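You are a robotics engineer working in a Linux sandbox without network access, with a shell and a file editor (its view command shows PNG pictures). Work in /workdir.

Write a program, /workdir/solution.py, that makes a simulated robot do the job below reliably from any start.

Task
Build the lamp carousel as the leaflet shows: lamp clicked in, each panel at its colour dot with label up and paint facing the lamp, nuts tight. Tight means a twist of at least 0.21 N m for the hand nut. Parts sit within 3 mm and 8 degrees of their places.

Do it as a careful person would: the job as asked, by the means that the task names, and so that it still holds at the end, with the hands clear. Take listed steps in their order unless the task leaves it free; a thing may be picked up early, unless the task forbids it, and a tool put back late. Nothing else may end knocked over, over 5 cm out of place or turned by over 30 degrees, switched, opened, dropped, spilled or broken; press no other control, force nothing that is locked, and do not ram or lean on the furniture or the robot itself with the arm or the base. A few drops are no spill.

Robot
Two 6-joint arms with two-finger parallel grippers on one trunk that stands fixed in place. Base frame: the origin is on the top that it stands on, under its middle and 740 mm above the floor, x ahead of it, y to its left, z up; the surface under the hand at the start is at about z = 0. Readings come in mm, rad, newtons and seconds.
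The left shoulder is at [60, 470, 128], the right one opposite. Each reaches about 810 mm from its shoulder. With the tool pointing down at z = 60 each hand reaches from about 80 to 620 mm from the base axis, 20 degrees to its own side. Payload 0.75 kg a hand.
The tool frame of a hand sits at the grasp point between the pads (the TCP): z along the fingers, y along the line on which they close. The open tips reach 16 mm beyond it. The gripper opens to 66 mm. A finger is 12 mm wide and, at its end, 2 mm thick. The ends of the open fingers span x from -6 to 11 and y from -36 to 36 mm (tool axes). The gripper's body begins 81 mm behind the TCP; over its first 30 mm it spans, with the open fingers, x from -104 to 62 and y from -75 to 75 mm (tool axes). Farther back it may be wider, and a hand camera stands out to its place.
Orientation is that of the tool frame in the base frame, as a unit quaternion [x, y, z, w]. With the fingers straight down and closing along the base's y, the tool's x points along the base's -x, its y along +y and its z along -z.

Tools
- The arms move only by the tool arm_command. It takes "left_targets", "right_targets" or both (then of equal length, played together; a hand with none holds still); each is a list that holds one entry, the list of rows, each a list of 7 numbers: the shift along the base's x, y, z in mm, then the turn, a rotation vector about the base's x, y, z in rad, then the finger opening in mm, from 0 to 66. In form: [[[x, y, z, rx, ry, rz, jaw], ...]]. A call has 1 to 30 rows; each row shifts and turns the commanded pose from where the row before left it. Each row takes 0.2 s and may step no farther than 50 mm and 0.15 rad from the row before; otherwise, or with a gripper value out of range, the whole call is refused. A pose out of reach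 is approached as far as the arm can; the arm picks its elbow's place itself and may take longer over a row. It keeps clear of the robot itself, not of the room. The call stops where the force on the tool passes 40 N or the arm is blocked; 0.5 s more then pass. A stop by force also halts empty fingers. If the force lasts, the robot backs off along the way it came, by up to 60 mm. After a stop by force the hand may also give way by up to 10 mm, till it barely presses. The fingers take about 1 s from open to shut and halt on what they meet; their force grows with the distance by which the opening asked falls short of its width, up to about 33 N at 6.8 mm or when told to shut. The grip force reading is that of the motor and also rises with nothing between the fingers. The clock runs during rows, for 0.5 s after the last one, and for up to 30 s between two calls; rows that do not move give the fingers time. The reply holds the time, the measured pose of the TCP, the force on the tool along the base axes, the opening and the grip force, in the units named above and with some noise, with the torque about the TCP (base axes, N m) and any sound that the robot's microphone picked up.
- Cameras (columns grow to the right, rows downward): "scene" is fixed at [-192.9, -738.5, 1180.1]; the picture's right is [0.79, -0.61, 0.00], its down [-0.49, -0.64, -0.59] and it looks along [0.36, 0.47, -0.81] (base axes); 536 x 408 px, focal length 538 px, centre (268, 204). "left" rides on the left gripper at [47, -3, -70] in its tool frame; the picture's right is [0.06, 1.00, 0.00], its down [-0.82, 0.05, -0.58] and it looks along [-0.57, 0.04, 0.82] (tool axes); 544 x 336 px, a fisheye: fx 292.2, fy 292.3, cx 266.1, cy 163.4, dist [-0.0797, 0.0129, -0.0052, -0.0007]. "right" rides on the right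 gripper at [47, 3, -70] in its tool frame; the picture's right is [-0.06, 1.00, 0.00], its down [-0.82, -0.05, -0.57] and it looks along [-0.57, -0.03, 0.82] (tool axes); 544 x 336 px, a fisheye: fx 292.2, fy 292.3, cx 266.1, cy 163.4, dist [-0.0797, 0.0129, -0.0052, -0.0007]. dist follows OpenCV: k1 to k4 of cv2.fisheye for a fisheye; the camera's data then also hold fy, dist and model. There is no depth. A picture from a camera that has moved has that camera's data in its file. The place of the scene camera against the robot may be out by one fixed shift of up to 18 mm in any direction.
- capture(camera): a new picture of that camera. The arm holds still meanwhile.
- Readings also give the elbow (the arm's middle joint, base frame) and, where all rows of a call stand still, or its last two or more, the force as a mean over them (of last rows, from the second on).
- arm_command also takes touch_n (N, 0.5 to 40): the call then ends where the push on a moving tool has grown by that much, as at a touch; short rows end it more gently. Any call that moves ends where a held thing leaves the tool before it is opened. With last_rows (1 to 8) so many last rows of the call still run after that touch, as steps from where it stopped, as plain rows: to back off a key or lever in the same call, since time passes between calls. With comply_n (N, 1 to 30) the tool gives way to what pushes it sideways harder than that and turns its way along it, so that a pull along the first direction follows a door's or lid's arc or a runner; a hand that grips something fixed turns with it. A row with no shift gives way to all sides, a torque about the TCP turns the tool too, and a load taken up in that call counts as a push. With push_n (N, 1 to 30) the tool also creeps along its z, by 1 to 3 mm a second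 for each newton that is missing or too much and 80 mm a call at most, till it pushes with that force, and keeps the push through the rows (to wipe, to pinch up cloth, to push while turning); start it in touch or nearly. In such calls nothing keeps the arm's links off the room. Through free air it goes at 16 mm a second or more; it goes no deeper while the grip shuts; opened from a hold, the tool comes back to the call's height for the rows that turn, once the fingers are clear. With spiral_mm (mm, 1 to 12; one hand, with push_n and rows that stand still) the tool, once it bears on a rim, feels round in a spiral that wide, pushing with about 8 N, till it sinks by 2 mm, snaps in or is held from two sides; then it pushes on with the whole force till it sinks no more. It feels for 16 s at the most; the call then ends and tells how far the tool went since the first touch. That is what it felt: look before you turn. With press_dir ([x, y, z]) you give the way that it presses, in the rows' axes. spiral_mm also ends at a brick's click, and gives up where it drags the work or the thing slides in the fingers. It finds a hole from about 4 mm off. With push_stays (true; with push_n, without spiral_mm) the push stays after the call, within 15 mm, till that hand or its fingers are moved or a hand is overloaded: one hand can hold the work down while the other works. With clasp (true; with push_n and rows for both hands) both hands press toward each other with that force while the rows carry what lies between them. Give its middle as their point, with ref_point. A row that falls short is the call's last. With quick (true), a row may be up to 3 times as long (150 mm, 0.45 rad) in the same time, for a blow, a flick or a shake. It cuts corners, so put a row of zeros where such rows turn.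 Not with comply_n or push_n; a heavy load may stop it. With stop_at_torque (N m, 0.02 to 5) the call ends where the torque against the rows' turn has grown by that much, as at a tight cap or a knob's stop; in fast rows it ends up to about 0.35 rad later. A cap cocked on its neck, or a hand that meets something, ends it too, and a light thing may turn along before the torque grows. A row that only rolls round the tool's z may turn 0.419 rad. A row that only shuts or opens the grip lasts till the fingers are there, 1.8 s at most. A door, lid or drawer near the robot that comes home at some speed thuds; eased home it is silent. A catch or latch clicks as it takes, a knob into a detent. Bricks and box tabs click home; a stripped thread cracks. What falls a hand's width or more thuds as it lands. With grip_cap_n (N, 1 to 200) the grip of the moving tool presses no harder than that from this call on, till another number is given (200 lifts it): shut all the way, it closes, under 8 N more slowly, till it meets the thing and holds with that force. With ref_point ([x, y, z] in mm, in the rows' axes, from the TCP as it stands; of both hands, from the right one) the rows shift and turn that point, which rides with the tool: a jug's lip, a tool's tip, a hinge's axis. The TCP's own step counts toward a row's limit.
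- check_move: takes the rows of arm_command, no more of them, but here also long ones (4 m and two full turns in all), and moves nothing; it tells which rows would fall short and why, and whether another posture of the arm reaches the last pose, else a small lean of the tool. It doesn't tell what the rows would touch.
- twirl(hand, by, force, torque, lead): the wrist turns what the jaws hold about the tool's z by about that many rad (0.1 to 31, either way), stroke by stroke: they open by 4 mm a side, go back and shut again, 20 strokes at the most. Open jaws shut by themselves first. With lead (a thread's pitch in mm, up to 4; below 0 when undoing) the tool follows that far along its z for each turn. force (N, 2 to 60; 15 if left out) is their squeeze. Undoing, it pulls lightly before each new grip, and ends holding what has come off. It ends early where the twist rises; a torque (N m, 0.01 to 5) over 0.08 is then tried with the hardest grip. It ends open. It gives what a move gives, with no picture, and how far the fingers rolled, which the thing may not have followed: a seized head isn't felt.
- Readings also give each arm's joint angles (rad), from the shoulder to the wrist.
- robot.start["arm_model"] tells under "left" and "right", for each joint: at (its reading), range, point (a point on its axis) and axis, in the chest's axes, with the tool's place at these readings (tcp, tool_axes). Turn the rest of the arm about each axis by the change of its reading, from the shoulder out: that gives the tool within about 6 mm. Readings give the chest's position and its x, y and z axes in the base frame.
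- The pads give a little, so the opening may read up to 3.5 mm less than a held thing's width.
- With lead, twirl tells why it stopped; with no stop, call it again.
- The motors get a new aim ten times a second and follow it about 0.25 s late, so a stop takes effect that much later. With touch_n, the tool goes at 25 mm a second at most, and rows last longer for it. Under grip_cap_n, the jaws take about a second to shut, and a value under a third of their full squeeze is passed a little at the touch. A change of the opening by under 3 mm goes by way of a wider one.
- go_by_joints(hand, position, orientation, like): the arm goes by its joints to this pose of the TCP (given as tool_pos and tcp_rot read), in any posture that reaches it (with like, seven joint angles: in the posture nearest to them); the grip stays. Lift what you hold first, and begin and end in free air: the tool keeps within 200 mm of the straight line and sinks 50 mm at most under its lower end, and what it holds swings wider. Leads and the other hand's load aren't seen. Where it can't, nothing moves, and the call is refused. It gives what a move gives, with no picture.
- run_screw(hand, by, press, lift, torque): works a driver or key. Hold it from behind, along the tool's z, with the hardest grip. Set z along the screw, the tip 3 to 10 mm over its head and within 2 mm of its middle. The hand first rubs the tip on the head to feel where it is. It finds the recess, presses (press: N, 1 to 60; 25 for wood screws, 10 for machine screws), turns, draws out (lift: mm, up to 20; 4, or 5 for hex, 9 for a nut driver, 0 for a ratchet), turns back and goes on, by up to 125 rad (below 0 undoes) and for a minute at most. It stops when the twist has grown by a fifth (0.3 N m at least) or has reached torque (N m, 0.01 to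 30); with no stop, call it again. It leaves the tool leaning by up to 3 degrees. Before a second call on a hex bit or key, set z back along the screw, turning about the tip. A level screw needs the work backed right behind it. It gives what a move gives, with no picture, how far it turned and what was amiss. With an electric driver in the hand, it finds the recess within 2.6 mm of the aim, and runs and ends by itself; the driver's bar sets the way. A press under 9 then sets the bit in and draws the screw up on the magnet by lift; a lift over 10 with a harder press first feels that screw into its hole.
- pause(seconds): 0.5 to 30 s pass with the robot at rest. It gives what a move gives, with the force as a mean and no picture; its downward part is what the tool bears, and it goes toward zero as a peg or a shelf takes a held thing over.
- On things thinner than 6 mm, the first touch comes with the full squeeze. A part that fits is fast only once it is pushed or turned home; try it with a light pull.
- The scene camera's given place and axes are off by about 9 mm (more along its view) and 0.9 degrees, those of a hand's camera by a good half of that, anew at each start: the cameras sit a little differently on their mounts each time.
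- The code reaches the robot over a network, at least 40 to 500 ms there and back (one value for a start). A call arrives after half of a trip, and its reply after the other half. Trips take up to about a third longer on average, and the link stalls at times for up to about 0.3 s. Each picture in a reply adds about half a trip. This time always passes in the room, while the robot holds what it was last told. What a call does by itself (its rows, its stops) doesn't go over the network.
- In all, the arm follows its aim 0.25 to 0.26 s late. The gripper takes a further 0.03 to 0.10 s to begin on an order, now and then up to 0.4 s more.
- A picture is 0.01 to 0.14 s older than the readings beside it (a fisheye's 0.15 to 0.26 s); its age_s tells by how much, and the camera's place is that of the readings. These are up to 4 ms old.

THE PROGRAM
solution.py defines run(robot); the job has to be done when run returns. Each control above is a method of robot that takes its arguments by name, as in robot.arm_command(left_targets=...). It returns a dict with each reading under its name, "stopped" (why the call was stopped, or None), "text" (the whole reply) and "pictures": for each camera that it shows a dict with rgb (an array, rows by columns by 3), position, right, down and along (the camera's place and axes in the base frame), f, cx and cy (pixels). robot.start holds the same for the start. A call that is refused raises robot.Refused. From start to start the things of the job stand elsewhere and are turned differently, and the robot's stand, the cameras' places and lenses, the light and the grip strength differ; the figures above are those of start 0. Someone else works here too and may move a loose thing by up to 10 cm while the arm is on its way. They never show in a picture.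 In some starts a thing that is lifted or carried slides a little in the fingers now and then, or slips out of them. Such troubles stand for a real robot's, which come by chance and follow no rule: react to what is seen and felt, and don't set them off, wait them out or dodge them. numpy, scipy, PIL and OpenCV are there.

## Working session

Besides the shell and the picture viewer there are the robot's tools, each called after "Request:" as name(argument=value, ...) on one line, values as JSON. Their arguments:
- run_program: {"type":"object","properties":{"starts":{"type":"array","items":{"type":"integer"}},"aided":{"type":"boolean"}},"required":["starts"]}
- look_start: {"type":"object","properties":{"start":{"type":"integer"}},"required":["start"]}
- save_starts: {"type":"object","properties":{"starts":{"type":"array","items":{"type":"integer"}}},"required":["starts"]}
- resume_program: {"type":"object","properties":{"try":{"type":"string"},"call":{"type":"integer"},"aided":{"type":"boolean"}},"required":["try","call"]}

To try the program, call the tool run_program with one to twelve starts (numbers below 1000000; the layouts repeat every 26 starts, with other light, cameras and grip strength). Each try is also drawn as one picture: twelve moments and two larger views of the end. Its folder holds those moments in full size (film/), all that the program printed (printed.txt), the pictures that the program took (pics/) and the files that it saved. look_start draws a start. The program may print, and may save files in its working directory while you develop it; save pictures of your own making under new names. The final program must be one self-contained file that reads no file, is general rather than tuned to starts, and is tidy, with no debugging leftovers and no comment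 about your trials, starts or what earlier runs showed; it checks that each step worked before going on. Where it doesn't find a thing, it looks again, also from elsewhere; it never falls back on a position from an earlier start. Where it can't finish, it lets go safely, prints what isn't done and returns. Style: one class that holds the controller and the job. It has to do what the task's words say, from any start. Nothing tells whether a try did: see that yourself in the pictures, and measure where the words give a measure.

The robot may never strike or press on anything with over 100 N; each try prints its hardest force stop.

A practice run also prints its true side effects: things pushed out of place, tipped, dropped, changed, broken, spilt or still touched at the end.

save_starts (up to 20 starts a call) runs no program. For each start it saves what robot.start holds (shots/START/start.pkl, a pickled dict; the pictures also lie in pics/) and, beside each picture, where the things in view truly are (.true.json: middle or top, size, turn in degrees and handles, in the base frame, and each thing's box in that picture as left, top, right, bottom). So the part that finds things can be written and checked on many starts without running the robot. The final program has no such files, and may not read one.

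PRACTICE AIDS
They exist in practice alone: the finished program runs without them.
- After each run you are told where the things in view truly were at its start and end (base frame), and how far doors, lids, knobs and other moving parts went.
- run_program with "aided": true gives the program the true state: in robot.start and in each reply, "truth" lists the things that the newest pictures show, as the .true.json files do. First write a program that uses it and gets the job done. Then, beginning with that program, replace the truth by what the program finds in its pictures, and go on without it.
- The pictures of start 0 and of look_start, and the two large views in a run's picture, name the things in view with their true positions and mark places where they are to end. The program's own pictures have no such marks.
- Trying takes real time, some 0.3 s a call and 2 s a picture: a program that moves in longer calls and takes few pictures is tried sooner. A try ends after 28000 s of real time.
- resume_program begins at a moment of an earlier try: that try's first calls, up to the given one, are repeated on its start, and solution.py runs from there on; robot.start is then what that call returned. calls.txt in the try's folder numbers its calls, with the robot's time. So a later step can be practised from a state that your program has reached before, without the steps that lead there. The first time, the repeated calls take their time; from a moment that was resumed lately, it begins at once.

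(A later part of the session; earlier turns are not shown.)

View /workdir/tmp/m.png

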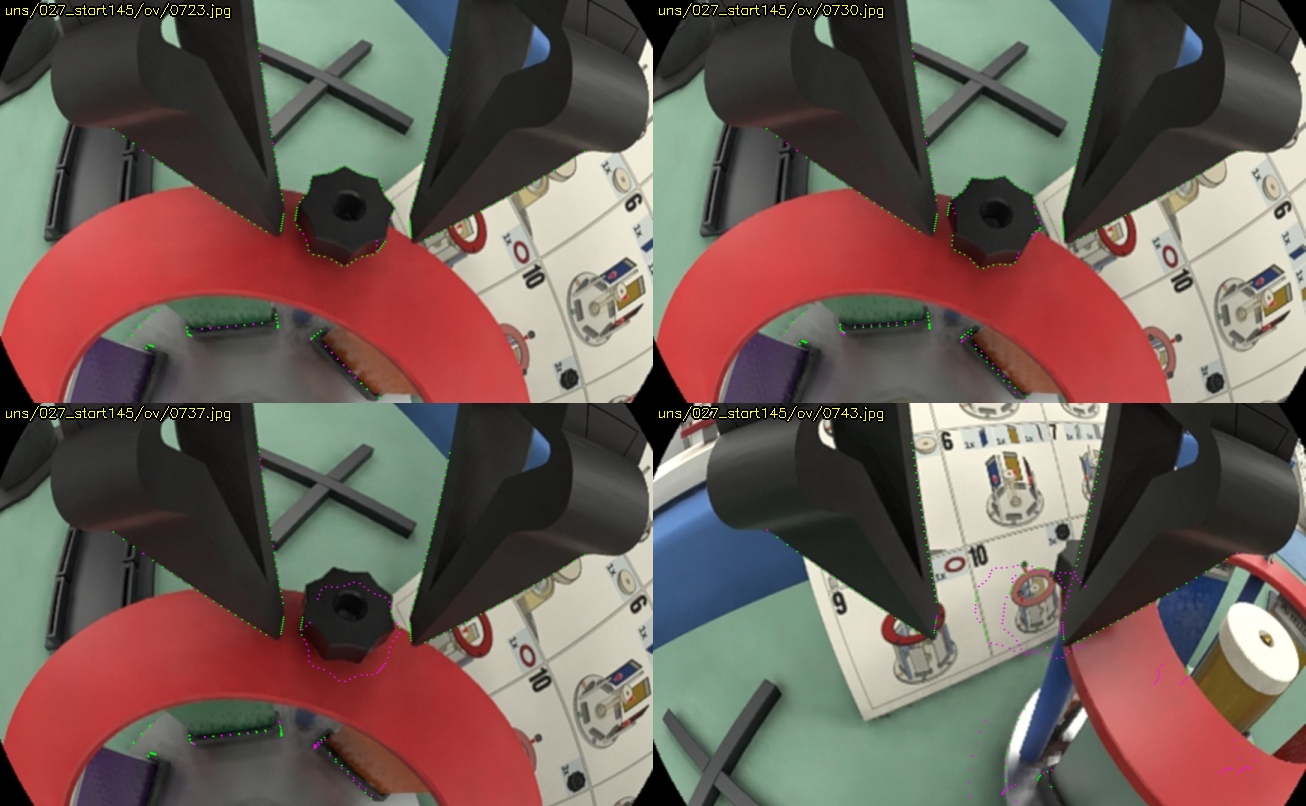

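```bash
cd /workdir; grep -n "===\|MISHAP\|STANCE\|STRAIGHTEN\|FALLEN\|HANDOVER\|EVENT\|left [0-9]" runs/027_start141/dev.txt | cut -c1-200 | head -120
```

```text
141:[24 57s cpu7] === lamp right merit 0.98 lean 8 final [  0.   0. 101.]
151:[33 69s cpu7] MISHAP the lamp has slipped out
352:[69 167s cpu19] === lamp right merit 0.953 lean 8 final [  0.   0. 101.]
401:[96 200s cpu20] EVENT (95, 'snap', None)
406:[98 201s cpu20] left 0 [-0.15  0.11  0.12 -0.43 -0.83 -0.  ]
408:[98 201s cpu20] === narrow tube right merit 0.924 lean 16 final [  0.   0. 100.]
478:[144 269s cpu23] left 0 [-0.01 -0.14 -0.44  0.15  0.2   0.  ]
480:[144 269s cpu23] === wide tube right merit 0.924 lean 16 final [ -0.   0. 100.]
551:[194 348s cpu26] left 0 [ 0.41  0.34 -0.01 -0.2  -0.47 -0.  ]
553:[194 348s cpu26] === lid right merit 0.35 lean 8 final [-0.  0. 12.]
604:[229 403s cpu29] left 0 [-0.27 -0.77  0.18  0.19  1.06  0.  ]
606:[229 403s cpu29] === blue panel left merit 0.985 lean 0 final [  0. -10. 108.]
619:[240 419s cpu30] MISHAP the blue panel has slipped out
1089:[303 594s cpu60] FALLEN blue panel [151.4 217.   69.4] z axis [-0.14  0.05  0.99] x axis [ 0.98 -0.1   0.14] low 9.6 gate (np.int64(30),)
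1091:[303 594s cpu60] === blue panel left merit 0.705 lean 24 final [  0.   0. 108.]
1148:[339 644s cpu61] left 0 [-0.22 -0.38  0.58 -0.25  0.1   0.45]
1156:[342 648s cpu62] STANCE blue panel [ 15.9 -25.9 -24.6] way [0.28 0.66 0.7 ]
1158:[342 648s cpu62] === yellow panel left merit 0.976 lean 0 final [  0. -10. 108.]
1582:[516 833s cpu71] MISHAP the yellow panel doesn't go in
1775:[576 924s cpu76] left 1 [-0.33 -0.81  0.09  1.56 -0.55 -1.22]
1783:[579 929s cpu76] STANCE yellow panel [-24.2 -15.2 -13.3] way [0.29 0.82 0.5 ]
1789:[581 931s cpu77] STANCE yellow panel [-46.6 -30.3 -25.1] way [0.28 0.78 0.56]
1795:[584 940s cpu77] STANCE yellow panel [-78.4 -48.7 -46.3] way [ 0.32 -0.82  0.48]
1801:[586 942s cpu78] STANCE yellow panel [-111.4  -63.6  -68.9] way [ 0.3  -0.72  0.63]
1803:[586 942s cpu78] STRAIGHTEN yellow panel right 0.969 lean 8
1824:[602 964s cpu78] STANCE yellow panel [-24.9 -11.3 -26.7] way [ 0.29 -0.76  0.59]
1830:[604 966s cpu79] STANCE yellow panel [-48.8 -23.2 -54.3] way [ 0.29 -0.78  0.55]
1836:[606 969s cpu79] STANCE yellow panel [-76.5 -32.7 -82.4] way [ 0.31 -0.79  0.54]
1842:[608 971s cpu79] STANCE yellow panel [-108.   -54.5 -104.1] way [ 0.3  -0.82  0.48]
1844:[608 971s cpu79] STRAIGHTEN yellow panel right 0.969 lean 8
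1864:[623 992s cpu80] STANCE yellow panel [-27.4 -15.4 -23.2] way [ 0.28 -0.83  0.49]
1870:[625 994s cpu80] STANCE yellow panel [-56.5 -27.2 -49.4] way [ 0.31 -0.79  0.52]
1876:[627 998s cpu81] STANCE yellow panel [-74.9 -39.5 -46.8] way [0.3  0.8  0.52]
1882:[629 1000s cpu81] STANCE yellow panel [-95.8 -51.9 -50.5] way [0.27 0.78 0.56]
1884:[629 1000s cpu81] STRAIGHTEN yellow panel right 0.904 lean 16
1906:[646 1025s cpu82] STANCE yellow panel [-19.  -10.1 -24.3] way [ 0.3  -0.84  0.45]
1912:[648 1030s cpu82] STANCE yellow panel [-40.6 -22.5 -26.7] way [0.3  0.79 0.54]
1918:[650 1032s cpu82] STANCE yellow panel [-61.5 -40.  -53.9] way [ 0.3  -0.72  0.62]
1924:[652 1034s cpu83] STANCE yellow panel [-87.9 -53.2 -83. ] way [ 0.34 -0.76  0.55]
1926:[652 1034s cpu83] STRAIGHTEN yellow panel right 0.969 lean 8
1942:[666 1055s cpu83] === red panel left merit 0.574 lean 16 final [  0.   0. 108.]
1998:[706 1117s cpu86] left 0 [-0.18  0.53  0.16  0.04 -1.43  0.55]
2006:[709 1121s cpu87] STANCE red panel [  8.3   5.9 -25.8] way [-0.3   0.78  0.55]
2012:[711 1126s cpu87] STANCE red panel [ -1.6  -0.2 -56.8] way [ 0.3  -0.78  0.55]
2018:[713 1129s cpu87] STANCE red panel [ -0.5  -5.3 -84. ] way [ 0.33 -0.83  0.45]
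2024:[715 1131s cpu88] STANCE red panel [  17.9  -19.4 -114. ] way [ 0.3  -0.77  0.57]
2026:[715 1131s cpu88] === orange panel left merit 0.901 lean 0 final [  0. -10. 108.]
2074:[747 1172s cpu89] left 0 [-0.13 -0.31  0.03  1.14  0.83 -0.25]
2082:[751 1182s cpu90] STANCE orange panel [ 10.  -31.8 -19.8] way [ 0.26 -0.82  0.51]
2084:[751 1182s cpu90] === green panel left merit 0.735 lean 0 final [  0.  10. 108.]
2134:[787 1237s cpu91] left 0 [ 0.44 -0.16  1.06 -0.74  0.56  2.13]
2143:[790 1241s cpu92] STANCE green panel [ 22.2 -15.2 -28.4] way [ 0.28 -0.83  0.48]
2145:[790 1241s cpu92] === purple panel left merit 0.823 lean 0 final [  0. -10. 108.]
2202:[827 1293s cpu94] left 0 [-0.06  0.08 -0.37 -0.09 -0.    0.04]
2209:[829 1296s cpu94] STANCE purple panel [ 23.2 -13.3 -33.8] way [0.36 0.76 0.54]
2211:[829 1296s cpu94] === spacer right merit 0.251 lean 40 final [ -0.   0. 106.]
2265:[867 1354s cpu96] left 0 [-0.32  0.36  0.05 -0.37  0.36 -0.  ]
2267:[867 1354s cpu96] === spacer right merit 0.434 lean 24 final [  0.   0. 106.]
2321:[902 1406s cpu98] left 0 [ 0.03 -0.23  0.   -0.54  0.72 -0.  ]
2323:[902 1406s cpu98] === spacer right merit 0.522 lean 0 final [  0.   0. 106.]
2371:[933 1457s cpu100] left 0 [-0.13  0.32 -0.19 -0.39 -0.4  -0.  ]
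2379:[936 1464s cpu100] STANCE yellow panel [-12.2 -15.5 -31.7] way [ 0.28 -0.74  0.61]
2385:[938 1470s cpu101] STANCE yellow panel [-30.3 -25.9 -31.7] way [0.3  0.8  0.51]
2391:[940 1472s cpu101] STANCE yellow panel [-48.3 -40.7 -31.7] way [0.32 0.71 0.63]
2397:[942 1474s cpu102] STANCE yellow panel [-56.  -52.1 -64.4] way [ 0.26 -0.81  0.52]
2399:[942 1474s cpu102] STRAIGHTEN yellow panel left 0.987 lean 0
2410:[952 1490s cpu102] EVENT (952, None, 'stopped in row 3 (left hand): the force on the tool passed its limit at 42 N (the readings are from after the stop); the commanded pose is now the measured o
2411:[952 1490s cpu102] MISHAP the left arm stopped: stopped in row 3 (left hand): the force on the tool passed its limit at 42 N (the readings are from after the stop); the commanded pose is now the 
2501:[976 1542s cpu104] STANCE yellow panel [-18.6  -0.4 -35.3] way [ 0.3  -0.78  0.55]
2507:[978 1544s cpu104] STANCE yellow panel [-39.6  -4.6 -69.1] way [ 0.3  -0.76  0.57]
2513:[980 1546s cpu104] STANCE yellow panel [ -59.9  -11.5 -102.2] way [ 0.32 -0.69  0.65]
2519:[982 1549s cpu105] STANCE yellow panel [ -74.8  -15.2 -134.9] way [ 0.31 -0.8   0.52]
2521:[982 1549s cpu105] STRAIGHTEN yellow panel right 0.969 lean 8
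2543:[998 1570s cpu105] STANCE yellow panel [ -3.9 -21.8 -34.2] way [ 0.22 -0.8   0.56]
2549:[1000 1576s cpu106] STANCE yellow panel [-15.1 -33.2 -40.9] way [0.34 0.77 0.54]
2555:[1002 1578s cpu106] STANCE yellow panel [-25.4 -40.5 -74. ] way [ 0.31 -0.74  0.6 ]
2561:[1004 1580s cpu106] STANCE yellow panel [-40.  -55.  -82.2] way [0.3  0.72 0.62]
2563:[1004 1580s cpu106] STRAIGHTEN yellow panel right 0.967 lean 8
2581:[1018 1600s cpu107] STANCE yellow panel [ -8.4  -7.8 -34.4] way [ 0.27 -0.71  0.65]
2587:[1020 1601s cpu107] STANCE yellow panel [-19.8 -18.8 -69.8] way [ 0.27 -0.79  0.55]
2593:[1022 1604s cpu108] STANCE yellow panel [ -26.8  -24.9 -104. ] way [ 0.3  -0.74  0.6 ]
2599:[1024 1608s cpu108] STANCE yellow panel [ -41.4  -38.4 -116.9] way [0.29 0.74 0.61]
2601:[1024 1608s cpu108] STRAIGHTEN yellow panel right 0.969 lean 8
2624:[1041 1634s cpu109] STANCE yellow panel [ 20.8 -25.3 -32.6] way [ 0.31 -0.78  0.54]
2631:[1043 1637s cpu109] STANCE blue panel [ 14.4 -25.6 -34. ] way [0.22 0.79 0.57]
2638:[1045 1642s cpu109] STANCE orange panel [ 23.2 -20.8 -29.8] way [ 0.36 -0.75  0.55]
2645:[1047 1646s cpu110] STANCE green panel [ 15.9 -13.3 -32.5] way [ 0.29 -0.76  0.59]
2652:[1049 1648s cpu110] STANCE purple panel [ 24.1 -14.2 -30. ] way [0.35 0.74 0.58]
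2659:[1051 1652s cpu111] STANCE red panel [ 17.5 -30.5 -33.4] way [0.31 0.67 0.68]
2661:[1051 1652s cpu111] === ring left merit 0.861 lean 0 final [22.  82.1  2. ]
2705:[1081 1696s cpu112] left 0 [-0.1   0.74  0.05 -0.06  0.05  0.12]
2707:[1081 1696s cpu115] === nut right merit 0.162 lean 0 relay [ 0.26 -0.97 11.  ]
2734:[1099 1724s cpu115] left 0 [ -0.09  -1.72  -0.    -0.     0.   -12.07]
2736:[1099 1724s cpu116] === nut left merit 0.314 lean 4 final [ 0.71  0.71 11.  ]
2863:[1200 1935s cpu120] === nut right merit 0.162 lean 0 relay [-0.71 -0.71 11.  ]
2868:[1203 1944s cpu120] MISHAP the nut isn't where it was
2936:[1223 1986s cpu122] === nut right merit 0.161 lean 0 relay [-0.71 -0.71 11.  ]
2957:[1240 2013s cpu122] left 0 [-1.7  -1.43 -0.    0.    0.    0.89]
2959:[1240 2013s cpu123] === nut left merit 0.318 lean 4 final [ 0.71 -0.71 11.  ]
3097:[1344 2229s cpu126] === nut right merit 0.48 lean 0 final [-0.87 -0.5  11.  ]
```

```bash
cd /workdir; sed -n 1158,1262p runs/027_start141/dev.txt | cut -c1-175; sed -n 1262,1582p runs/027_start141/dev.txt | grep "lower\|down" | cut -c1-150 | tail -30
```

```text
[342 648s cpu62] === yellow panel left merit 0.976 lean 0 final [  0. -10. 108.]
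[343 653s cpu62] travel r [ 250. -370.  290.] q [ 0.49 -0.49  1.82  0.03  1.77  0.01] miss [-2.5 -0.4 -0.2] [ 0.1 -0.2 -0.1] 
[344 656s cpu62] travel l [161. 330. 171.] q [-0.9  -0.62  2.3  -0.04  1.49  0.75] miss [ 0.1  0.4 -0.3] [-0.2  0.1 -0.4] 
[345 656s cpu62]   l sees panel rack n51 sh0.08 sur0.1 [-0.1  0.2  0.1] [0. 0. 0.] sg [0.9 0.9 0.8] [0.2 0.2 0.2]
[345 656s cpu62]   l sees panel rack n51 sh0.68 sur18.1 [-9. -0. -0.] [-0.   0.  11.1] sg [0.9 0.9 0.8] [0.2 0.2 0.2]
[345 656s cpu62]   l sees yellow panel n28 sh0.66 sur8.5 [-0.1 -1.3  0.3] [ 0.6 -0.4  2.1] sg [1.1 1.2 0.8] [0.6 1.7 0.9]
[346 658s cpu62] travel l [160. 327. 171.] q [-0.93 -0.6   2.3  -0.03  1.49  0.69] miss [-0.9  0.5 -0.2] [-0.   0.1  0. ] 
[347 658s cpu62]   l sees panel rack n51 sh0.04 sur0.6 [ 0.4 -0.4 -0.2] [-0.1 -0.1  0. ] sg [0.9 0.8 0.7] [0.2 0.2 0.2]
[347 658s cpu62]   l sees panel rack n51 sh0.66 sur17.4 [-8.2 -0.  -0. ] [-0.   0.  11.1] sg [0.9 0.8 0.7] [0.2 0.2 0.2]
[347 658s cpu62]   l sees yellow panel n28 sh0.40 sur2.8 [-0.2 -0.  -0. ] [-0.  -0.1  0.3] sg [1.1 0.9 0.7] [0.5 0.5 0.2]
[347 658s cpu62]   l sees yellow panel n28 sh0.65 sur4.3 [-0.4 -9.5  0.1] [0.  0.  3.8] sg [6.  5.4 0.7] [0.5 0.5 2.9]
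[348 659s cpu62] travel l [160. 317. 171.] q [-0.96 -0.58  2.28 -0.03  1.48  0.6 ] miss [-0.9 -0.4 -0.3] [-0.1 -0.1  0.2] 
[349 659s cpu62]   l sees panel rack n49 sh0.05 sur0.2 [-0.3  0.2  0.1] [0.  0.  0.1] sg [1.  1.  0.7] [0.2 0.2 0.3]
[349 659s cpu62]   l sees panel rack n49 sh0.83 sur16.6 [-8.1 13.7  0.1] [0.  0.1 7.4] sg [1.  1.  0.7] [0.2 0.2 0.3]
[349 659s cpu62]   l sees yellow panel n56 sh0.58 sur7.9 [-2.2 -0.4  0.1] [-0.1  1.3  0.1] sg [1.1 1.  0.7] [0.5 0.5 0.3]
[350 660s cpu62] slide l [  1.2   0.4 -23. ] miss [-0.5  0.9 -0.1]
[351 662s cpu62] slide l [  0.3  -0.7 -14.9] miss [-0.6  0.  -0.3]
[352 663s cpu62] slide l [ 0.5  0.  -6.7] miss [0.8 0.5 0.3]
[353 664s cpu62] slide l [-0.8 -0.5 -0.3] miss [-0.1 -0.1 -0.1]
[354 665s cpu62] jaw l 0.0 -> 2.2 25.7
[355 667s cpu62] slide l [ 0.  0. 28.] miss [-0.3  0.5  0.3]
[356 667s cpu62]   l sees yellow panel n38 sh0.61 sur3.0 [-0.2 -0.4 -0.1] [-0.2 -0.1 -0.2] sg [0.4 1.8 1. ] [0.8 0.2 0.2]
[356 667s cpu62]   l sees yellow panel n38 sh0.63 sur2.2 [-0.3 -2.1 -1.5] [-1.  -0.  -0.1] sg [0.4 1.8 1. ] [0.8 0.2 0.2]
[358 676s cpu63] travel l [298.  22. 163.] q [-1.06  0.54  1.01 -0.04  1.63  0.49] miss [ 0.8 -1.   0.3] [-0.1  0.1  0. ] 
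[359 676s cpu63]   l sees base n65 sh0.75 sur1.2 [-0.3  0.3 -0.3] [-0.1 -0.1 -0.1] sg [0.9 0.9 0.8] [0.2 0.2 0.2]
[359 676s cpu63]   l sees yellow panel n37 sh0.67 sur1.5 [-0.1  0.5 -0.3] [ 0.1 -0.   0.2] sg [0.2 1.8 1. ] [0.8 0.1 0.2]
[359 676s cpu63]   l sees yellow panel n37 sh0.70 sur4.9 [-0.2 -3.8 -1.2] [-1.8  0.   0.3] sg [0.2 1.8 1. ] [0.8 0.1 0.2]
[361 684s cpu63] travel r [156. -55. 149.] q [ 1.66  0.13  1.83 -0.74  1.11  1.69] miss [ 0.4  1.1 -0.1] [ 0.1 -0.   0.3] 
[362 684s cpu63]   r sees base n143 sh0.65 sur1.4 [ 0.4 -0.5  0.2] [-0.   0.1 -0.1] sg [1.  0.9 0.8] [0.2 0.2 0.2]
[362 684s cpu63]   r sees base n143 sh0.65 sur0.8 [ 0.4 -0.6  0.2] [ 0.   0.1 -0. ] sg [1.  0.9 0.8] [0.2 0.2 0.2]
[362 684s cpu63]   r sees yellow panel n70 sh0.29 sur9.8 [-0.   1.   3.1] [-0.1 -0.1 -0. ] sg [0.4 1.7 1. ] [0.9 0.2 0.2]
[362 684s cpu63]   r sees yellow panel n70 sh0.27 sur3.4 [-0.1  7.5  5.1] [ 2.8 -0.   0. ] sg [0.4 1.7 1. ] [0.9 0.2 0.2]
[362 684s cpu63]   r sees yellow panel n70 sh0.31 sur11.1 [0.  1.  3.2] [-0.  -0.1 -0. ] sg [0.4 1.7 1. ] [0.9 0.2 0.2]
[362 684s cpu63]   r sees yellow panel n70 sh0.20 sur1.9 [ -0.  -33.2  -2.1] [-15.9   0.   -0.1] sg [0.4 1.7 1. ] [0.9 0.2 0.2]
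[362 684s cpu64]   r sees yellow panel n70 sh0.31 sur11.0 [0.  1.1 3.2] [ 0.  -0.1 -0. ] sg [0.4 1.7 1. ] [0.9 0.2 0.2]
[362 684s cpu64]   r sees yellow panel n70 sh0.27 sur2.3 [0.4 8.8 4.9] [ 2.6 -0.2 -0.1] sg [0.4 1.7 1. ] [0.9 0.2 0.2]
[362 684s cpu64] UNSEEN 1 yellow panel
[363 686s cpu64] travel r [149. -33. 158.] q [ 1.63  0.09  1.85 -0.7   0.96  1.45] miss [-1.1 -0.8 -0.7] [ 0.2 -0.   0.4] 
[364 686s cpu64]   r sees base n145 sh0.70 sur0.8 [0.5 0.1 0.2] [ 0. -0. -0.] sg [0.7 0.7 0.6] [0.2 0.2 0.2]
[364 686s cpu64]   r sees base n145 sh0.70 sur0.2 [0.6 0.2 0.2] [-0.  0. -0.] sg [0.7 0.7 0.6] [0.2 0.2 0.2]
[364 686s cpu64]   r sees yellow panel n65 sh0.17 sur1.5 [-0.1 -0.1 -0.7] [-0.2  0.   0. ] sg [0.4 1.7 1. ] [0.9 0.2 0.2]
[364 686s cpu64]   r sees yellow panel n65 sh0.24 sur5.2 [-0.  -5.7  1.7] [-5.2  0.  -0. ] sg [0.4 1.7 1. ] [0.9 0.2 0.2]
[364 686s cpu64]   r sees yellow panel n65 sh0.16 sur1.0 [-0.1 -0.1 -0.6] [-0.2  0.   0. ] sg [0.4 1.7 1. ] [0.9 0.2 0.2]
[364 686s cpu64]   r sees yellow panel n65 sh0.22 sur3.0 [ -0.  -25.8   3.1] [-12.2   0.   -0.1] sg [0.4 1.7 1. ] [0.9 0.2 0.2]
[364 686s cpu64]   r sees yellow panel n65 sh0.15 sur0.4 [-0.  -0.3 -0.5] [-0.2  0.   0. ] sg [0.4 1.7 1. ] [0.9 0.2 0.2]
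[364 686s cpu64]   r sees yellow panel n65 sh0.22 sur5.0 [  1.1 -22.2   1.4] [-9.6 -0.6  0.1] sg [0.4 1.7 1. ] [0.9 0.2 0.2]
[364 686s cpu64] UNSEEN 2 yellow panel
[365 687s cpu64] slide l [ 0.  -1.8 -8.9] miss [ 0.7 -0.3  0.7]
[366 687s cpu64]   l sees base n67 sh0.75 sur0.7 [-0.2 -0.1 -0.1] [-0.  -0.1 -0. ] sg [0.4 0.4 0.5] [0.2 0.1 0.1]
[366 687s cpu64]   l sees yellow panel n36 sh0.70 sur0.4 [-0.   0.2 -0.1] [0.1 0.  0.1] sg [0.2 1.7 0.9] [0.9 0.1 0.1]
[366 687s cpu64]   l sees yellow panel n36 sh0.70 sur0.2 [-0.   1.5  0.1] [0.7 0.  0.1] sg [0.2 1.7 0.9] [0.9 0.1 0.1]
[367 687s cpu64]   r sees base n141 sh0.70 sur0.4 [0.1 0.1 0.1] [0. 0. 0.] sg [0.3 0.3 0.3] [0.1 0.1 0.1]
[367 687s cpu64]   r sees base n141 sh0.70 sur0.2 [0.1 0.1 0.1] [0. 0. 0.] sg [0.3 0.3 0.3] [0.1 0.1 0.1]
[367 687s cpu64]   r sees yellow panel n63 sh0.34 sur2.5 [-0.1 -0.4 -1.4] [ 0.   0.1 -0. ] sg [0.3 1.7 1. ] [0.9 0.2 0.2]
[367 687s cpu64]   r sees yellow panel n63 sh0.25 sur2.0 [-0.   3.6  4.3] [ 1.2 -0.   0. ] sg [0.3 1.7 1. ] [0.9 0.2 0.2]
[367 687s cpu64]   r sees yellow panel n63 sh0.33 sur2.5 [-0.1 -0.4 -1.4] [ 0.   0.1 -0. ] sg [0.3 1.7 1. ] [0.9 0.2 0.2]
[367 687s cpu64]   r sees yellow panel n63 sh0.24 sur1.5 [ -0.  -23.4   0.9] [-11.3  -0.   -0.1] sg [0.3 1.7 1. ] [0.9 0.2 0.2]
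[367 687s cpu64]   r sees yellow panel n63 sh0.34 sur3.0 [ 0.1 -1.1 -1.6] [ 0.1  0.  -0. ] sg [0.3 1.7 1. ] [0.9 0.2 0.2]
[367 687s cpu64]   r sees yellow panel n63 sh0.26 sur4.3 [  0.7 -22.4   0.5] [-10.7  -0.4  -0.2] sg [0.3 1.7 1. ] [0.9 0.2 0.2]
[367 687s cpu64] UNSEEN 1 yellow panel
[368 689s cpu64] slide l [-1.1 -0.7 -2.5] miss [-0.2 -0.2  0. ]
[369 690s cpu64] slide l [ 0.3  0.2 -6. ] miss [ 0.4 -0.9  1.9]
[369 690s cpu64] lower 13.0 [ 0.36 -0.88 14.94 -0.29 -0.35  0.15] [1.5, -2.6, 0.3]
[370 691s cpu64] slide l [-0.3  0.9 -6.9] miss [ 0.5 -0.9  5.9]
[370 691s cpu64] lower 8.0 [ 0.55 -0.99 13.91 -0.7  -0.6   0.11] [1.8, -3.8, 7.1]
[371 692s cpu64] slide l [-0.5  0.9 -5.9] miss [ 0.9 -1.3  5.7]
[371 692s cpu64] lower 8.0 [ 0.97 -1.44 13.69 -1.03 -0.77  0.09] [0.8, -2.7, 8.6]
[372 694s cpu64] slide l [0.  0.  8.3] miss [-0.2  0.9 -0.7]
[373 694s cpu64]   l sees base n66 sh0.72 sur0.5 [-0.   0.1 -0. ] [-0.  -0.1 -0. ] sg [0.6 0.6 0.6] [0.2 0.2 0.1]
[373 694s cpu64]   l sees yellow panel n37 sh0.71 sur2.2 [-0.1 -0.4  0.5] [0.1 0.  0.1] sg [0.2 2.2 1.1] [1.  0.1 0.1]
[374 694s cpu64]   r sees base n144 sh0.71 sur0.5 [ 0.1 -0.1 -0.1] [-0.  0.  0.] sg [0.3 0.3 0.3] [0.1 0.1 0.1]
[374 694s cpu64]   r sees yellow panel n64 sh0.34 sur3.9 [ 0.1 -0.7 -2.1] [ 0.5  0.1 -0. ] sg [0.3 2.1 1.1] [1.  0.2 0.2]
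[374 694s cpu64]   r sees yellow panel n64 sh0.26 sur2.2 [-0.   4.8  4.2] [ 1.2 -0.   0. ] sg [0.3 2.1 1.1] [1.  0.2 0.2]
[374 694s cpu64]   r sees yellow panel n64 sh0.34 sur3.6 [ 0.  -0.7 -2. ] [ 0.4  0.1 -0. ] sg [0.3 2.1 1.1] [1.  0.2 0.2]
[374 694s cpu64]   r sees yellow panel n64 sh0.19 sur1.4 [ -0.1 -23.5   1.2] [-11.8   0.   -0.1] sg [0.3 2.1 1.1] [1.  0.2 0.2]
[374 694s cpu64]   r sees yellow panel n64 sh0.35 sur3.8 [ 0.1 -0.9 -2.1] [ 0.4  0.1 -0. ] sg [0.3 2.1 1.1] [1.  0.2 0.2]
[374 694s cpu64]   r sees yellow panel n64 sh0.23 sur4.1 [  0.1 -21.9  -0.4] [-9.  -0.  -0.4] sg [0.3 2.1 1.1] [1.  0.2 0.2]
[374 694s cpu64] UNSEEN 1 yellow panel
[375 695s cpu64] slide l [-1.   0.2 -2.9] miss [-0.3  1.3 -1.6]
[376 696s cpu65] slide l [ 0.3 -1.3  1.6] miss [0.1 0.3 0.1]
[377 698s cpu65] slide l [-0.  -0.4 -6.1] miss [ 0.1 -1.   1.7]
[377 698s cpu65] lower 13.0 [ 0.11 -0.99 14.73 -0.39 -0.37  0.15] [3.2, -4.5, 4.7]
[378 699s cpu65] slide l [-0.1  0.9 -6.7] miss [ 0.7 -1.9  6.3]
[378 699s cpu65] lower 8.0 [ 0.71 -1.94 14.31 -0.71 -0.54  0.21] [0.5, -2.5, 6.7]
[379 700s cpu65] slide l [-0.7  1.9 -6.3] miss [ 1.2 -2.3  5.9]
[379 700s cpu65] lower 8.0 [ 1.31 -2.45 13.91 -1.12 -0.79  0.11] [0.6, -2.6, 8.6]
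[380 701s cpu65] slide l [0.  0.  8.1] miss [ 0.9 -0.2 -0.2]
[381 703s cpu65] travel r [167. -32. 113.] q [ 1.66  0.28  1.8  -0.85  1.09  1.86] miss [-0.  -0.2  0.4] [-0.1  0.2 -0.3] 
[382 703s cpu65]   r sees base n137 sh0.70 sur2.3 [ 0.2 -0.3  0.4] [-0.1  0.2 -0.1] sg [0.7 0.7 0.7] [0.2 0.2 0.2]
[382 703s cpu65]   r sees base n137 sh0.69 sur1.9 [ 0.3 -0.4  0.4] [-0.   0.2 -0.1] sg [0.7 0.7 0.7] [0.2 0.2 0.2]
[382 703s cpu65]   r sees yellow panel n55 sh0.24 sur6.7 [0.2 1.8 3.5] [ 0.6 -0.1 -0. ] sg [0.7 2.5 1.4] [1.2 0.2 0.2]
[382 703s cpu65]   r sees yellow panel n55 sh0.23 sur1.1 [ 0.2 -1.3  3.1] [-0.4 -0.1  0. ] sg [0.7 2.5 1.4] [1.2 0.2 0.2]
[382 703s cpu65]   r sees yellow panel n55 sh0.25 sur7.2 [0.2 2.  3.7] [ 0.7 -0.1 -0. ] sg [0.7 2.5 1.4] [1.2 0.2 0.2]
[382 703s cpu65]   r sees yellow panel n55 sh0.23 sur1.7 [ -0.  -25.1  -0.7] [-11.2   0.   -0.1] sg [0.7 2.5 1.4] [1.2 0.2 0.2]
[382 703s cpu65]   r sees yellow panel n55 sh0.25 sur7.0 [0.2 1.4 3.6] [ 0.5 -0.1 -0. ] sg [0.7 2.5 1.4] [1.2 0.2 0.2]
[382 703s cpu65]   r sees yellow panel n55 sh0.21 sur3.9 [  0.8 -21.5  -1.7] [-9.5 -0.4  0.3] sg [0.7 2.5 1.4] [1.2 0.2 0.2]
[382 703s cpu65] UNSEEN 2 yellow panel
[383 705s cpu65] slide l [-2.5  2.7 -0.9] miss [ 0.2 -0.   0. ]
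[384 705s cpu65]   l sees base n66 sh0.84 sur0.6 [-0.2  0.1 -0.1] [ 0.  -0.1  0. ] sg [0.7 0.7 0.6] [0.2 0.2 0.2]
[384 705s cpu65]   l sees yellow panel n38 sh0.67 sur0.7 [0.1 1.1 0.4] [ 0.5 -0.   0. ] sg [0.2 2.5 1.3] [1.2 0.1 0.1]
[384 705s cpu65]   l sees yellow panel n38 sh0.65 sur0.3 [-0.1  0.7 -0.6] [0.3 0.  0.1] sg [0.2 2.5 1.3] [1.2 0.1 0.1]
[385 705s cpu65]   r sees base n137 sh0.69 sur0.5 [ 0.1 -0.   0. ] [-0.   0.1  0. ] sg [0.3 0.3 0.3] [0.1 0.1 0.1]
[385 705s cpu65]   r sees base n137 sh0.69 sur0.4 [ 0.1 -0.   0. ] [-0.   0.1  0.1] sg [0.3 0.3 0.3] [0.1 0.1 0.1]
[385 705s cpu65]   r sees yellow panel n53 sh0.27 sur4.0 [ 0.1 -2.3 -2.4] [-0.6  0.1 -0. ] sg [0.3 2.3 1.3] [1.2 0.2 0.2]
[385 705s cpu65]   r sees yellow panel n53 sh0.28 sur2.4 [ 0.  -7.7  2.2] [-2.6  0.  -0. ] sg [0.3 2.3 1.3] [1.2 0.2 0.2]
[400 721s cpu66] lower 13.0 [-0.23  0.36 14.44  0.16 -0.08  0.27] [2.7, -3.8, 2.3]
[401 722s cpu66] lower 8.0 [ 0.57 -1.   14.04 -0.42 -0.49  0.32] [2.3, -3.6, 4.5]
[402 723s cpu66] lower 8.0 [ 0.79 -1.44 13.95 -0.75 -0.66  0.3 ] [1.0, -1.8, 8.7]
[409 729s cpu66] lower 13.0 [ 0.32  0.04 14.44  0.38 -0.18  0.33] [2.7, -4.0, 1.6]
[410 730s cpu66] lower 8.0 [ 0.6  -1.   14.01 -0.2  -0.44  0.3 ] [1.6, -2.7, 6.3]
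[411 732s cpu66] lower 8.0 [ 0.89 -1.52 13.71 -0.61 -0.69  0.27] [0.8, -1.9, 9.3]
[421 741s cpu67] lower 13.0 [ 0.37 -0.33 14.25  0.44 -0.29  0.31] [3.0, -3.7, 5.9]
[422 742s cpu67] lower 8.0 [ 0.81 -0.9  13.97  0.11 -0.62  0.28] [1.6, -1.5, 7.2]
[423 744s cpu67] lower 8.0 [ 0.73 -1.48 13.55 -0.39 -0.79  0.26] [1.7, -1.6, 10.0]
[436 755s cpu67] lower 13.0 [-0.23  0.89 13.79 -0.3  -0.16  0.19] [2.7, -4.9, 1.1]
[437 756s cpu67] lower 8.0 [ 0.41 -0.72 13.3  -0.96 -0.49  0.16] [1.6, -3.0, 3.9]
[438 758s cpu67] lower 8.0 [ 1.14 -1.06 12.82 -1.29 -0.66  0.14] [2.1, -2.6, 7.5]
[447 766s cpu68] lower 13.0 [-0.28 -0.21 13.43 -0.47 -0.36  0.15] [1.2, -2.5, 1.1]
[448 767s cpu68] lower 8.0 [ 0.9  -0.91 12.35 -0.88 -0.61  0.13] [1.1, -1.8, 5.6]
[449 768s cpu68] lower 8.0 [ 1.13 -1.37 12.36 -1.21 -0.78  0.03] [1.7, -1.2, 6.8]
[460 779s cpu68] lower 13.0 [ 0.31  0.09 14.33  0.06 -0.35  0.13] [1.8, -2.5, 0.3]
[461 780s cpu68] lower 8.0 [ 0.69 -0.19 12.44 -0.19 -0.6   0.11] [1.4, -1.0, 4.4]
[462 782s cpu68] lower 8.0 [ 0.95 -1.21 12.21 -0.6  -0.69  0.09] [1.4, -2.4, 7.5]
[471 790s cpu69] lower 13.0 [ 0.33  0.58 13.33  0.72 -0.19  0.23] [1.4, -3.9, 1.2]
[472 791s cpu69] lower 8.0 [ 0.94 -1.05 12.91  0.31 -0.44  0.14] [1.5, -2.5, 3.7]
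[473 792s cpu69] lower 8.0 [ 1.07 -1.19 12.82  0.14 -0.61  0.13] [1.8, -2.7, 5.6]
[487 805s cpu70] lower 13.0 [ 0.37  0.38 12.72 -0.02 -0.24  0.17] [2.9, -3.8, 0.4]
[488 806s cpu70] lower 8.0 [ 0.83 -1.16 11.71 -0.44 -0.48  0.23] [2.7, -3.2, 2.3]
[489 808s cpu70] lower 8.0 [ 1.05 -1.5  11.62 -0.61 -0.65  0.23] [2.9, -3.6, 4.1]
[500 818s cpu70] lower 13.0 [ 0.14  0.09 12.59 -0.46 -0.5   0.09] [1.3, -3.4, 0.6]
[501 819s cpu70] lower 8.0 [ 1.33 -1.06 11.49 -0.79 -0.66  0.24] [1.3, -2.2, 5.8]
[502 820s cpu70] lower 8.0 [ 1.34 -1.17 11.48 -0.95 -0.66  0.23] [1.3, -2.9, 7.2]
[513 830s cpu71] lower 13.0 [-0.11 -0.18 13.82 -0.52  0.34 -0.14] [2.4, -3.5, 0.3]
[514 831s cpu71] lower 8.0 [ 0.63 -1.04 11.72 -0.85  0.17 -0.17] [1.4, -3.8, 2.1]
[515 832s cpu71] lower 8.0 [ 0.59 -0.91 11.62 -0.94  0.09 -0.18] [2.6, -4.1, 4.0]
```

```bash
cd /workdir; sed -n 1700,1783p runs/027_start141/dev.txt | cut -c1-175 | grep -v "sees base"; sed -n 2399,2412p runs/027_start141/dev.txt | cut -c1-175; ls runs/027_start141/ov | awk '$1>"0350" && $1<"0610"' | tr '\n' ' '
```

```text
[551 905s cpu74] slide l [-0.9  1.7 -4. ] miss [ 1.  -1.9  3.9]
[551 905s cpu74] lower 8.0 [ 0.97 -1.89 11.94  0.25  0.14  0.01] [2.0, -3.2, 6.4]
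[552 906s cpu74] slide l [ 0.   0.  10.1] miss [-0.3  0.3 -1.5]
[553 907s cpu74] slide l [-0.7  1.6  0.5] miss [ 0.7 -0.4 -0.4]
[554 907s cpu74]   l sees yellow panel n15 sh0.45 sur0.4 [ 0.  -1.6 -0.3] [-0.5  0.  -0. ] sg [0.3 5.6 3. ] [2.9 0.1 0.1]
[554 907s cpu74]   l sees yellow panel n15 sh0.72 sur2.4 [-0.1 -9.8 -1.9] [-4.2  0.   0.1] sg [0.3 5.6 3. ] [2.9 0.1 0.1]
[555 907s cpu75]   r sees yellow panel n75 sh0.21 sur2.4 [-0.1 -8.   1.6] [-5.3  0.  -0.1] sg [0.4 7.1 3.8] [3.7 0.2 0.2]
[555 907s cpu75]   r sees yellow panel n75 sh0.25 sur5.8 [-0.3 -9.1  7.7] [-3.8  0.1 -0.1] sg [0.4 7.1 3.8] [3.7 0.2 0.2]
[555 907s cpu75]   r sees yellow panel n75 sh0.23 sur2.2 [ 0.  -7.6  1.8] [-4.9 -0.  -0.1] sg [0.4 7.1 3.8] [3.7 0.2 0.2]
[555 907s cpu75]   r sees yellow panel n75 sh0.26 sur2.7 [ -0.4 -10.4   6.9] [-4.8  0.1 -0. ] sg [0.4 7.1 3.8] [3.7 0.2 0.2]
[555 907s cpu75]   r sees yellow panel n75 sh0.19 sur1.4 [-0.1 -7.6 -2.8] [-3.2  0.1 -0.1] sg [0.4 7.1 3.8] [3.7 0.2 0.2]
[555 907s cpu75]   r sees yellow panel n75 sh0.29 sur4.3 [-1.9 -8.7  7.3] [-3.5  0.9 -0.3] sg [0.4 7.1 3.8] [3.7 0.2 0.2]
[555 907s cpu75] UNSEEN 1 yellow panel
[556 909s cpu75] travel l [298.  25. 160.] q [-1.08  0.59  0.92  0.    1.73  0.49] miss [ 0.2 -0.5  0.3] [ 0.2 -0.2  0.1] 
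[557 909s cpu75]   l sees yellow panel n17 sh0.71 sur1.2 [ 0.1  2.3 -0.2] [ 1.5  0.  -0.1] sg [0.4 7.1 3.8] [3.7 0.2 0.2]
[558 909s cpu75]   r sees yellow panel n72 sh0.20 sur4.8 [ -0.2 -11.3  -3.1] [-5.5  0.1 -0.2] sg [0.4 6.5 1.7] [3.1 0.2 0.2]
[558 909s cpu75]   r sees yellow panel n72 sh0.32 sur10.8 [ -0.  -12.6   5.9] [-2.7 -0.  -0. ] sg [0.4 6.5 1.7] [3.1 0.2 0.2]
[558 909s cpu75]   r sees yellow panel n72 sh0.22 sur4.8 [ -0.3 -11.   -3.1] [-5.4  0.1 -0.2] sg [0.4 6.5 1.7] [3.1 0.2 0.2]
[558 909s cpu75]   r sees yellow panel n72 sh0.34 sur7.3 [ -0.2 -10.3   5.2] [-0.4  0.1  0. ] sg [0.4 6.5 1.7] [3.1 0.2 0.2]
[558 909s cpu75]   r sees yellow panel n72 sh0.23 sur4.5 [-0.3 -9.8 -2.9] [-4.8  0.2 -0.2] sg [0.4 6.5 1.7] [3.1 0.2 0.2]
[558 909s cpu75]   r sees yellow panel n72 sh0.33 sur8.1 [  1.2 -10.1   5.6] [-0.4 -0.6  0.3] sg [0.4 6.5 1.7] [3.1 0.2 0.2]
[558 909s cpu75] UNSEEN 1 yellow panel
[559 911s cpu75] travel l [298.  26. 160.] q [-1.07  0.57  0.96 -0.    1.7   0.49] miss [ 0.4  0.3 -0.9] [ 0.1 -0.2 -0.1] 
[560 911s cpu75]   l sees yellow panel n84 sh0.67 sur16.6 [  0.5 -23.   -5.4] [-10.6  -0.2  -0.3] sg [0.3 6.5 1.6] [3.  0.2 0.1]
[560 911s cpu75]   l sees yellow panel n84 sh0.84 sur8.3 [ 0.8 -9.1 -5. ] [-2.9 -0.4 -0.1] sg [0.3 6.5 1.6] [3.  0.2 0.1]
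[561 911s cpu75]   r sees yellow panel n80 sh0.23 sur2.4 [-0.2  0.1 -0.8] [ 0.1  0.1 -0. ] sg [0.4 0.6 0.8] [0.2 0.2 0.2]
[561 911s cpu75]   r sees yellow panel n80 sh0.22 sur14.1 [-0.1 -8.6 10.6] [-2.6 -0.  -0. ] sg [0.4 0.6 0.8] [0.2 0.2 0.2]
[561 911s cpu75]   r sees yellow panel n80 sh0.23 sur2.5 [-0.2  0.1 -0.8] [ 0.2  0.1 -0. ] sg [0.4 0.6 0.8] [0.2 0.2 0.2]
[561 911s cpu75]   r sees yellow panel n80 sh0.34 sur11.7 [ 0.1 -1.1 11.9] [ 3.  -0.1  0. ] sg [0.4 0.6 0.8] [0.2 0.2 0.2]
[561 911s cpu75]   r sees yellow panel n80 sh0.24 sur2.5 [-0.2  0.1 -0.9] [ 0.1  0.1 -0. ] sg [0.4 0.6 0.8] [0.2 0.2 0.2]
[561 911s cpu75]   r sees yellow panel n80 sh0.37 sur13.1 [ 2.1 -0.9 11.6] [ 3.1 -1.  -0.5] sg [0.4 0.6 0.8] [0.2 0.2 0.2]
[561 911s cpu75] UNSEEN 1 yellow panel
[562 912s cpu75] slide l [-1.4  8.2  5.6] miss [-0.6  0.2  0.6]
[563 912s cpu75]   l sees yellow panel n82 sh0.85 sur6.7 [ 0.5 -0.2 -0.6] [ 0.2 -0.2 -0. ] sg [0.3 0.6 0.7] [0.2 0.1 0.1]
[564 912s cpu75]   r sees yellow panel n77 sh0.23 sur2.7 [-0.1  0.4  1. ] [-0.  -0.1  0. ] sg [0.3 0.5 0.7] [0.2 0.2 0.1]
[564 912s cpu75]   r sees yellow panel n77 sh0.30 sur15.8 [ 0.1  0.4 11.9] [ 1.4 -0.1 -0. ] sg [0.3 0.5 0.7] [0.2 0.2 0.1]
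[564 912s cpu76]   r sees yellow panel n77 sh0.24 sur2.9 [-0.1  0.4  1. ] [-0.  -0.1  0. ] sg [0.3 0.5 0.7] [0.2 0.2 0.1]
[564 912s cpu76]   r sees yellow panel n77 sh0.31 sur11.6 [ 0.1 -1.6 12.1] [ 2.4 -0.  -0. ] sg [0.3 0.5 0.7] [0.2 0.2 0.1]
[564 912s cpu76]   r sees yellow panel n77 sh0.23 sur2.6 [-0.1  0.4  1. ] [ 0.  -0.1  0. ] sg [0.3 0.5 0.7] [0.2 0.2 0.1]
[564 912s cpu76]   r sees yellow panel n77 sh0.31 sur12.1 [-0.1 -1.4 12.2] [ 2.5  0.1 -0.2] sg [0.3 0.5 0.7] [0.2 0.2 0.1]
[564 912s cpu76] UNSEEN 1 yellow panel
[565 914s cpu76] slide l [-0.8 -0.  -2.7] miss [ 0.3 -0.2  0.3]
[566 915s cpu76] slide l [-0.3  0.1 -6.3] miss [-0.1  0.3  0.2]
[566 915s cpu76] lower 13.0 [-0.1   0.19 13.2  -2.95 -0.53 -0.02] [3.7, -6.3, -0.1]
[567 916s cpu76] slide l [ 0.2 -0.5 -5.2] miss [-0.7  0.5 -1.2]
[567 916s cpu76] lower 8.0 [-0.67  0.2   6.79 -3.04 -0.47  0.03] [3.0, -6.0, -0.1]
[568 918s cpu76] slide l [ 0.8 -0.8 -6.8] miss [ 0.   0.1 -1.5]
[568 918s cpu76] lower 0 [ 0.17 -0.54 -1.47 -3.2  -0.65 -0.12] [1.3, -4.4, 0.3]
[569 918s cpu76]   l sees yellow panel n71 sh0.75 sur6.2 [ 0. -1. -1.] [-0.2  0.1 -0.2] sg [0.2 1.1 0.9] [0.4 0.1 0.1]
[570 918s cpu76]   r sees yellow panel n56 sh0.17 sur0.0 [-0. -0.  0.] [-0. -0.  0.] sg [0.3 0.6 0.7] [0.3 0.2 0.1]
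[570 918s cpu76]   r sees yellow panel n56 sh0.28 sur4.5 [-0.  -5.8 -1.4] [ 0.2  0.  -0. ] sg [0.3 0.6 0.7] [0.3 0.2 0.1]
[570 918s cpu76]   r sees yellow panel n56 sh0.17 sur0.1 [-0.  -0.1 -0. ] [-0.1 -0.   0. ] sg [0.3 0.6 0.7] [0.3 0.2 0.1]
[570 918s cpu76]   r sees yellow panel n56 sh0.26 sur8.1 [ -0.1 -27.9   7.8] [-9.7  0.1 -0. ] sg [0.3 0.6 0.7] [0.3 0.2 0.1]
[570 918s cpu76]   r sees yellow panel n56 sh0.17 sur0.1 [-0. -0. -0.] [-0.1 -0.   0. ] sg [0.3 0.6 0.7] [0.3 0.2 0.1]
[570 918s cpu76]   r sees yellow panel n56 sh0.28 sur3.8 [-0.9 -5.8 -2. ] [0.7 0.5 0.1] sg [0.3 0.6 0.7] [0.3 0.2 0.1]
[570 918s cpu76] UNSEEN 1 yellow panel
[570 918s cpu76] down? [ 0.41 -0.89 -2.52 -3.36 -0.62 -0.36]
[571 919s cpu76] jaw l 6.0 -> 5.9 0.0
[573 922s cpu76] jaw l 13.0 -> 13.1 0.0
[574 924s cpu76] slide l [-0.3 -2.  34.9] miss [-0.2  1.  -0.1]
[575 924s cpu76]   r sees yellow panel n72 sh0.34 sur2.8 [ 0.3 -0.7  0. ] [ 0.3  1.2 -0.4] sg [0.6 0.6 0.6] [0.6 1.1 0.9]
[575 924s cpu76]   r sees yellow panel n72 sh0.37 sur5.9 [ 1.3 -2.8  1.8] [1.4 3.6 0.4] sg [0.6 0.6 0.6] [0.6 1.1 0.9]
[576 924s cpu76]   l sees yellow panel n116 sh0.79 sur12.3 [-0.4 -0.9  0.1] [ 1.6 -0.6 -1.2] sg [0.6 0.7 0.7] [0.6 1.2 0.9]
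[576 924s cpu76] left 1 [-0.33 -0.81  0.09  1.56 -0.55 -1.22]
[576 924s cpu76] TRUE yellow panel [] est [297.4  33.8  16.1]
[577 928s cpu76] travel l [345. 138. 172.] q [-0.61  0.11  1.72 -0.64  1.17  1.39] miss [ 0.  -0.7 -0.2] [-0.2  0.1 -0. ] 
[578 929s cpu76] jaw l 66.0 -> 66.1 0.1
[579 929s cpu76]   l sees yellow panel n88 sh0.20 sur0.6 [ 0.1 -0.3  0.2] [ 0. -0.  0.] sg [0.5 0.7 0.4] [0.2 0.2 0.5]
[579 929s cpu76]   l sees yellow panel n56 sh0.20 sur4.4 [ 0.7 -0.2 -0.3] [0.  0.2 0.6] sg [0.5 0.7 0.4] [0.2 0.2 0.5]
[579 929s cpu76]   l sees yellow panel n116 sh0.43 sur10.8 [-0.7  0.3  0.1] [-0.1 -0.6 -0.3] sg [0.5 0.7 0.4] [0.2 0.2 0.5]
[579 929s cpu76] STANCE yellow panel [-24.2 -15.2 -13.3] way [0.29 0.82 0.5 ]
[942 1474s cpu102] STRAIGHTEN yellow panel left 0.987 lean 0
[943 1479s cpu102] travel r [ 250. -370.  290.] q [ 0.49 -0.49  1.83  0.02  1.77  0.02] miss [-1.2 -0.5 -0.6] [ 0.1 -0.3  0. ] 
[944 1482s cpu102] travel l [286.  23. 179.] q [-1.11  0.5   1.02  0.02  1.63  0.45] miss [-0.7 -0.9  1. ] [0.2 0.1 0.2] 
[945 1482s cpu102]   l sees base n48 sh0.71 sur2.3 [ 0.6 -0.6  0.3] [-0.1 -0.2 -0.1] sg [0.9 0.9 0.7] [0.2 0.2 0.2]
[945 1482s cpu102]   l sees yellow panel n56 sh0.34 sur6.0 [0.1 0.  0. ] [-0.  -0.1  1.1] sg [0.5 0.7 0.5] [0.2 0.2 0.5]
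[946 1483s cpu102] slide l [  2.4   0.1 -21.2] miss [1.5 0.3 1.5]
[947 1484s cpu102] slide l [ -0.4  -0.3 -16.5] miss [ 3.7 -0.5 15.3]
[948 1486s cpu102] slide l [ -3.7   0.5 -15.3] miss [ 4.6  0.  15.2]
[949 1487s cpu102] slide l [ -4.6  -0.  -15.2] miss [ 6.3  0.  14.7]
[950 1488s cpu102] slide l [ -6.3  -0.  -14.7] miss [ 7.3 -0.  14.3]
[951 1489s cpu102] slide l [ -6.7   0.  -21.3] miss [ 8.5 -0.2 21. ]
[952 1490s cpu102] EVENT (952, None, 'stopped in row 3 (left hand): the force on the tool passed its limit at 42 N (the readings are from after the stop); the commanded pose i
[952 1490s cpu102] MISHAP the left arm stopped: stopped in row 3 (left hand): the force on the tool passed its limit at 42 N (the readings are from after the stop); the comman
[953 1492s cpu102] slide l [-5.3  3.  34.5] miss [ -7.8  -2.6 -24.4]
0356.jpg 0359.jpg 0362.jpg 0364.jpg 0366.jpg 0367.jpg 0373.jpg 0374.jpg 0382.jpg 0384.jpg 0385.jpg 0396.jpg 0397.jpg 0405.jpg 0406.jpg 0414.jpg 0416.jpg 0417.jpg 0425.jpg 0426.jpg 0430.jpg 0431.jpg 0441.jpg 0442.jpg 0452.jpg 0455.jpg 0456.jpg 0465.jpg 0466.jpg 0477.jpg 0478.jpg 0480.jpg 0481.jpg 0491.jpg 0493.jpg 0494.jpg 0505.jpg 0506.jpg 0508.jpg 0509.jpg 0519.jpg 0521.jpg 0523.jpg 0525.jpg 0528.jpg 0530.jpg 0532.jpg 0534.jpg 0537.jpg 0539.jpg 0540.jpg 0542.jpg 0543.jpg 0554.jpg 0555.jpg 0557.jpg 0558.jpg 0560.jpg 0561.jpg 0563.jpg 0564.jpg 0569.jpg 0570.jpg 0575.jpg 0576.jpg 0579.jpg 0581.jpg 0584.jpg 0586.jpg 0589.jpg 0602.jpg 0604.jpg 0606.jpg 0608.jpg 
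```

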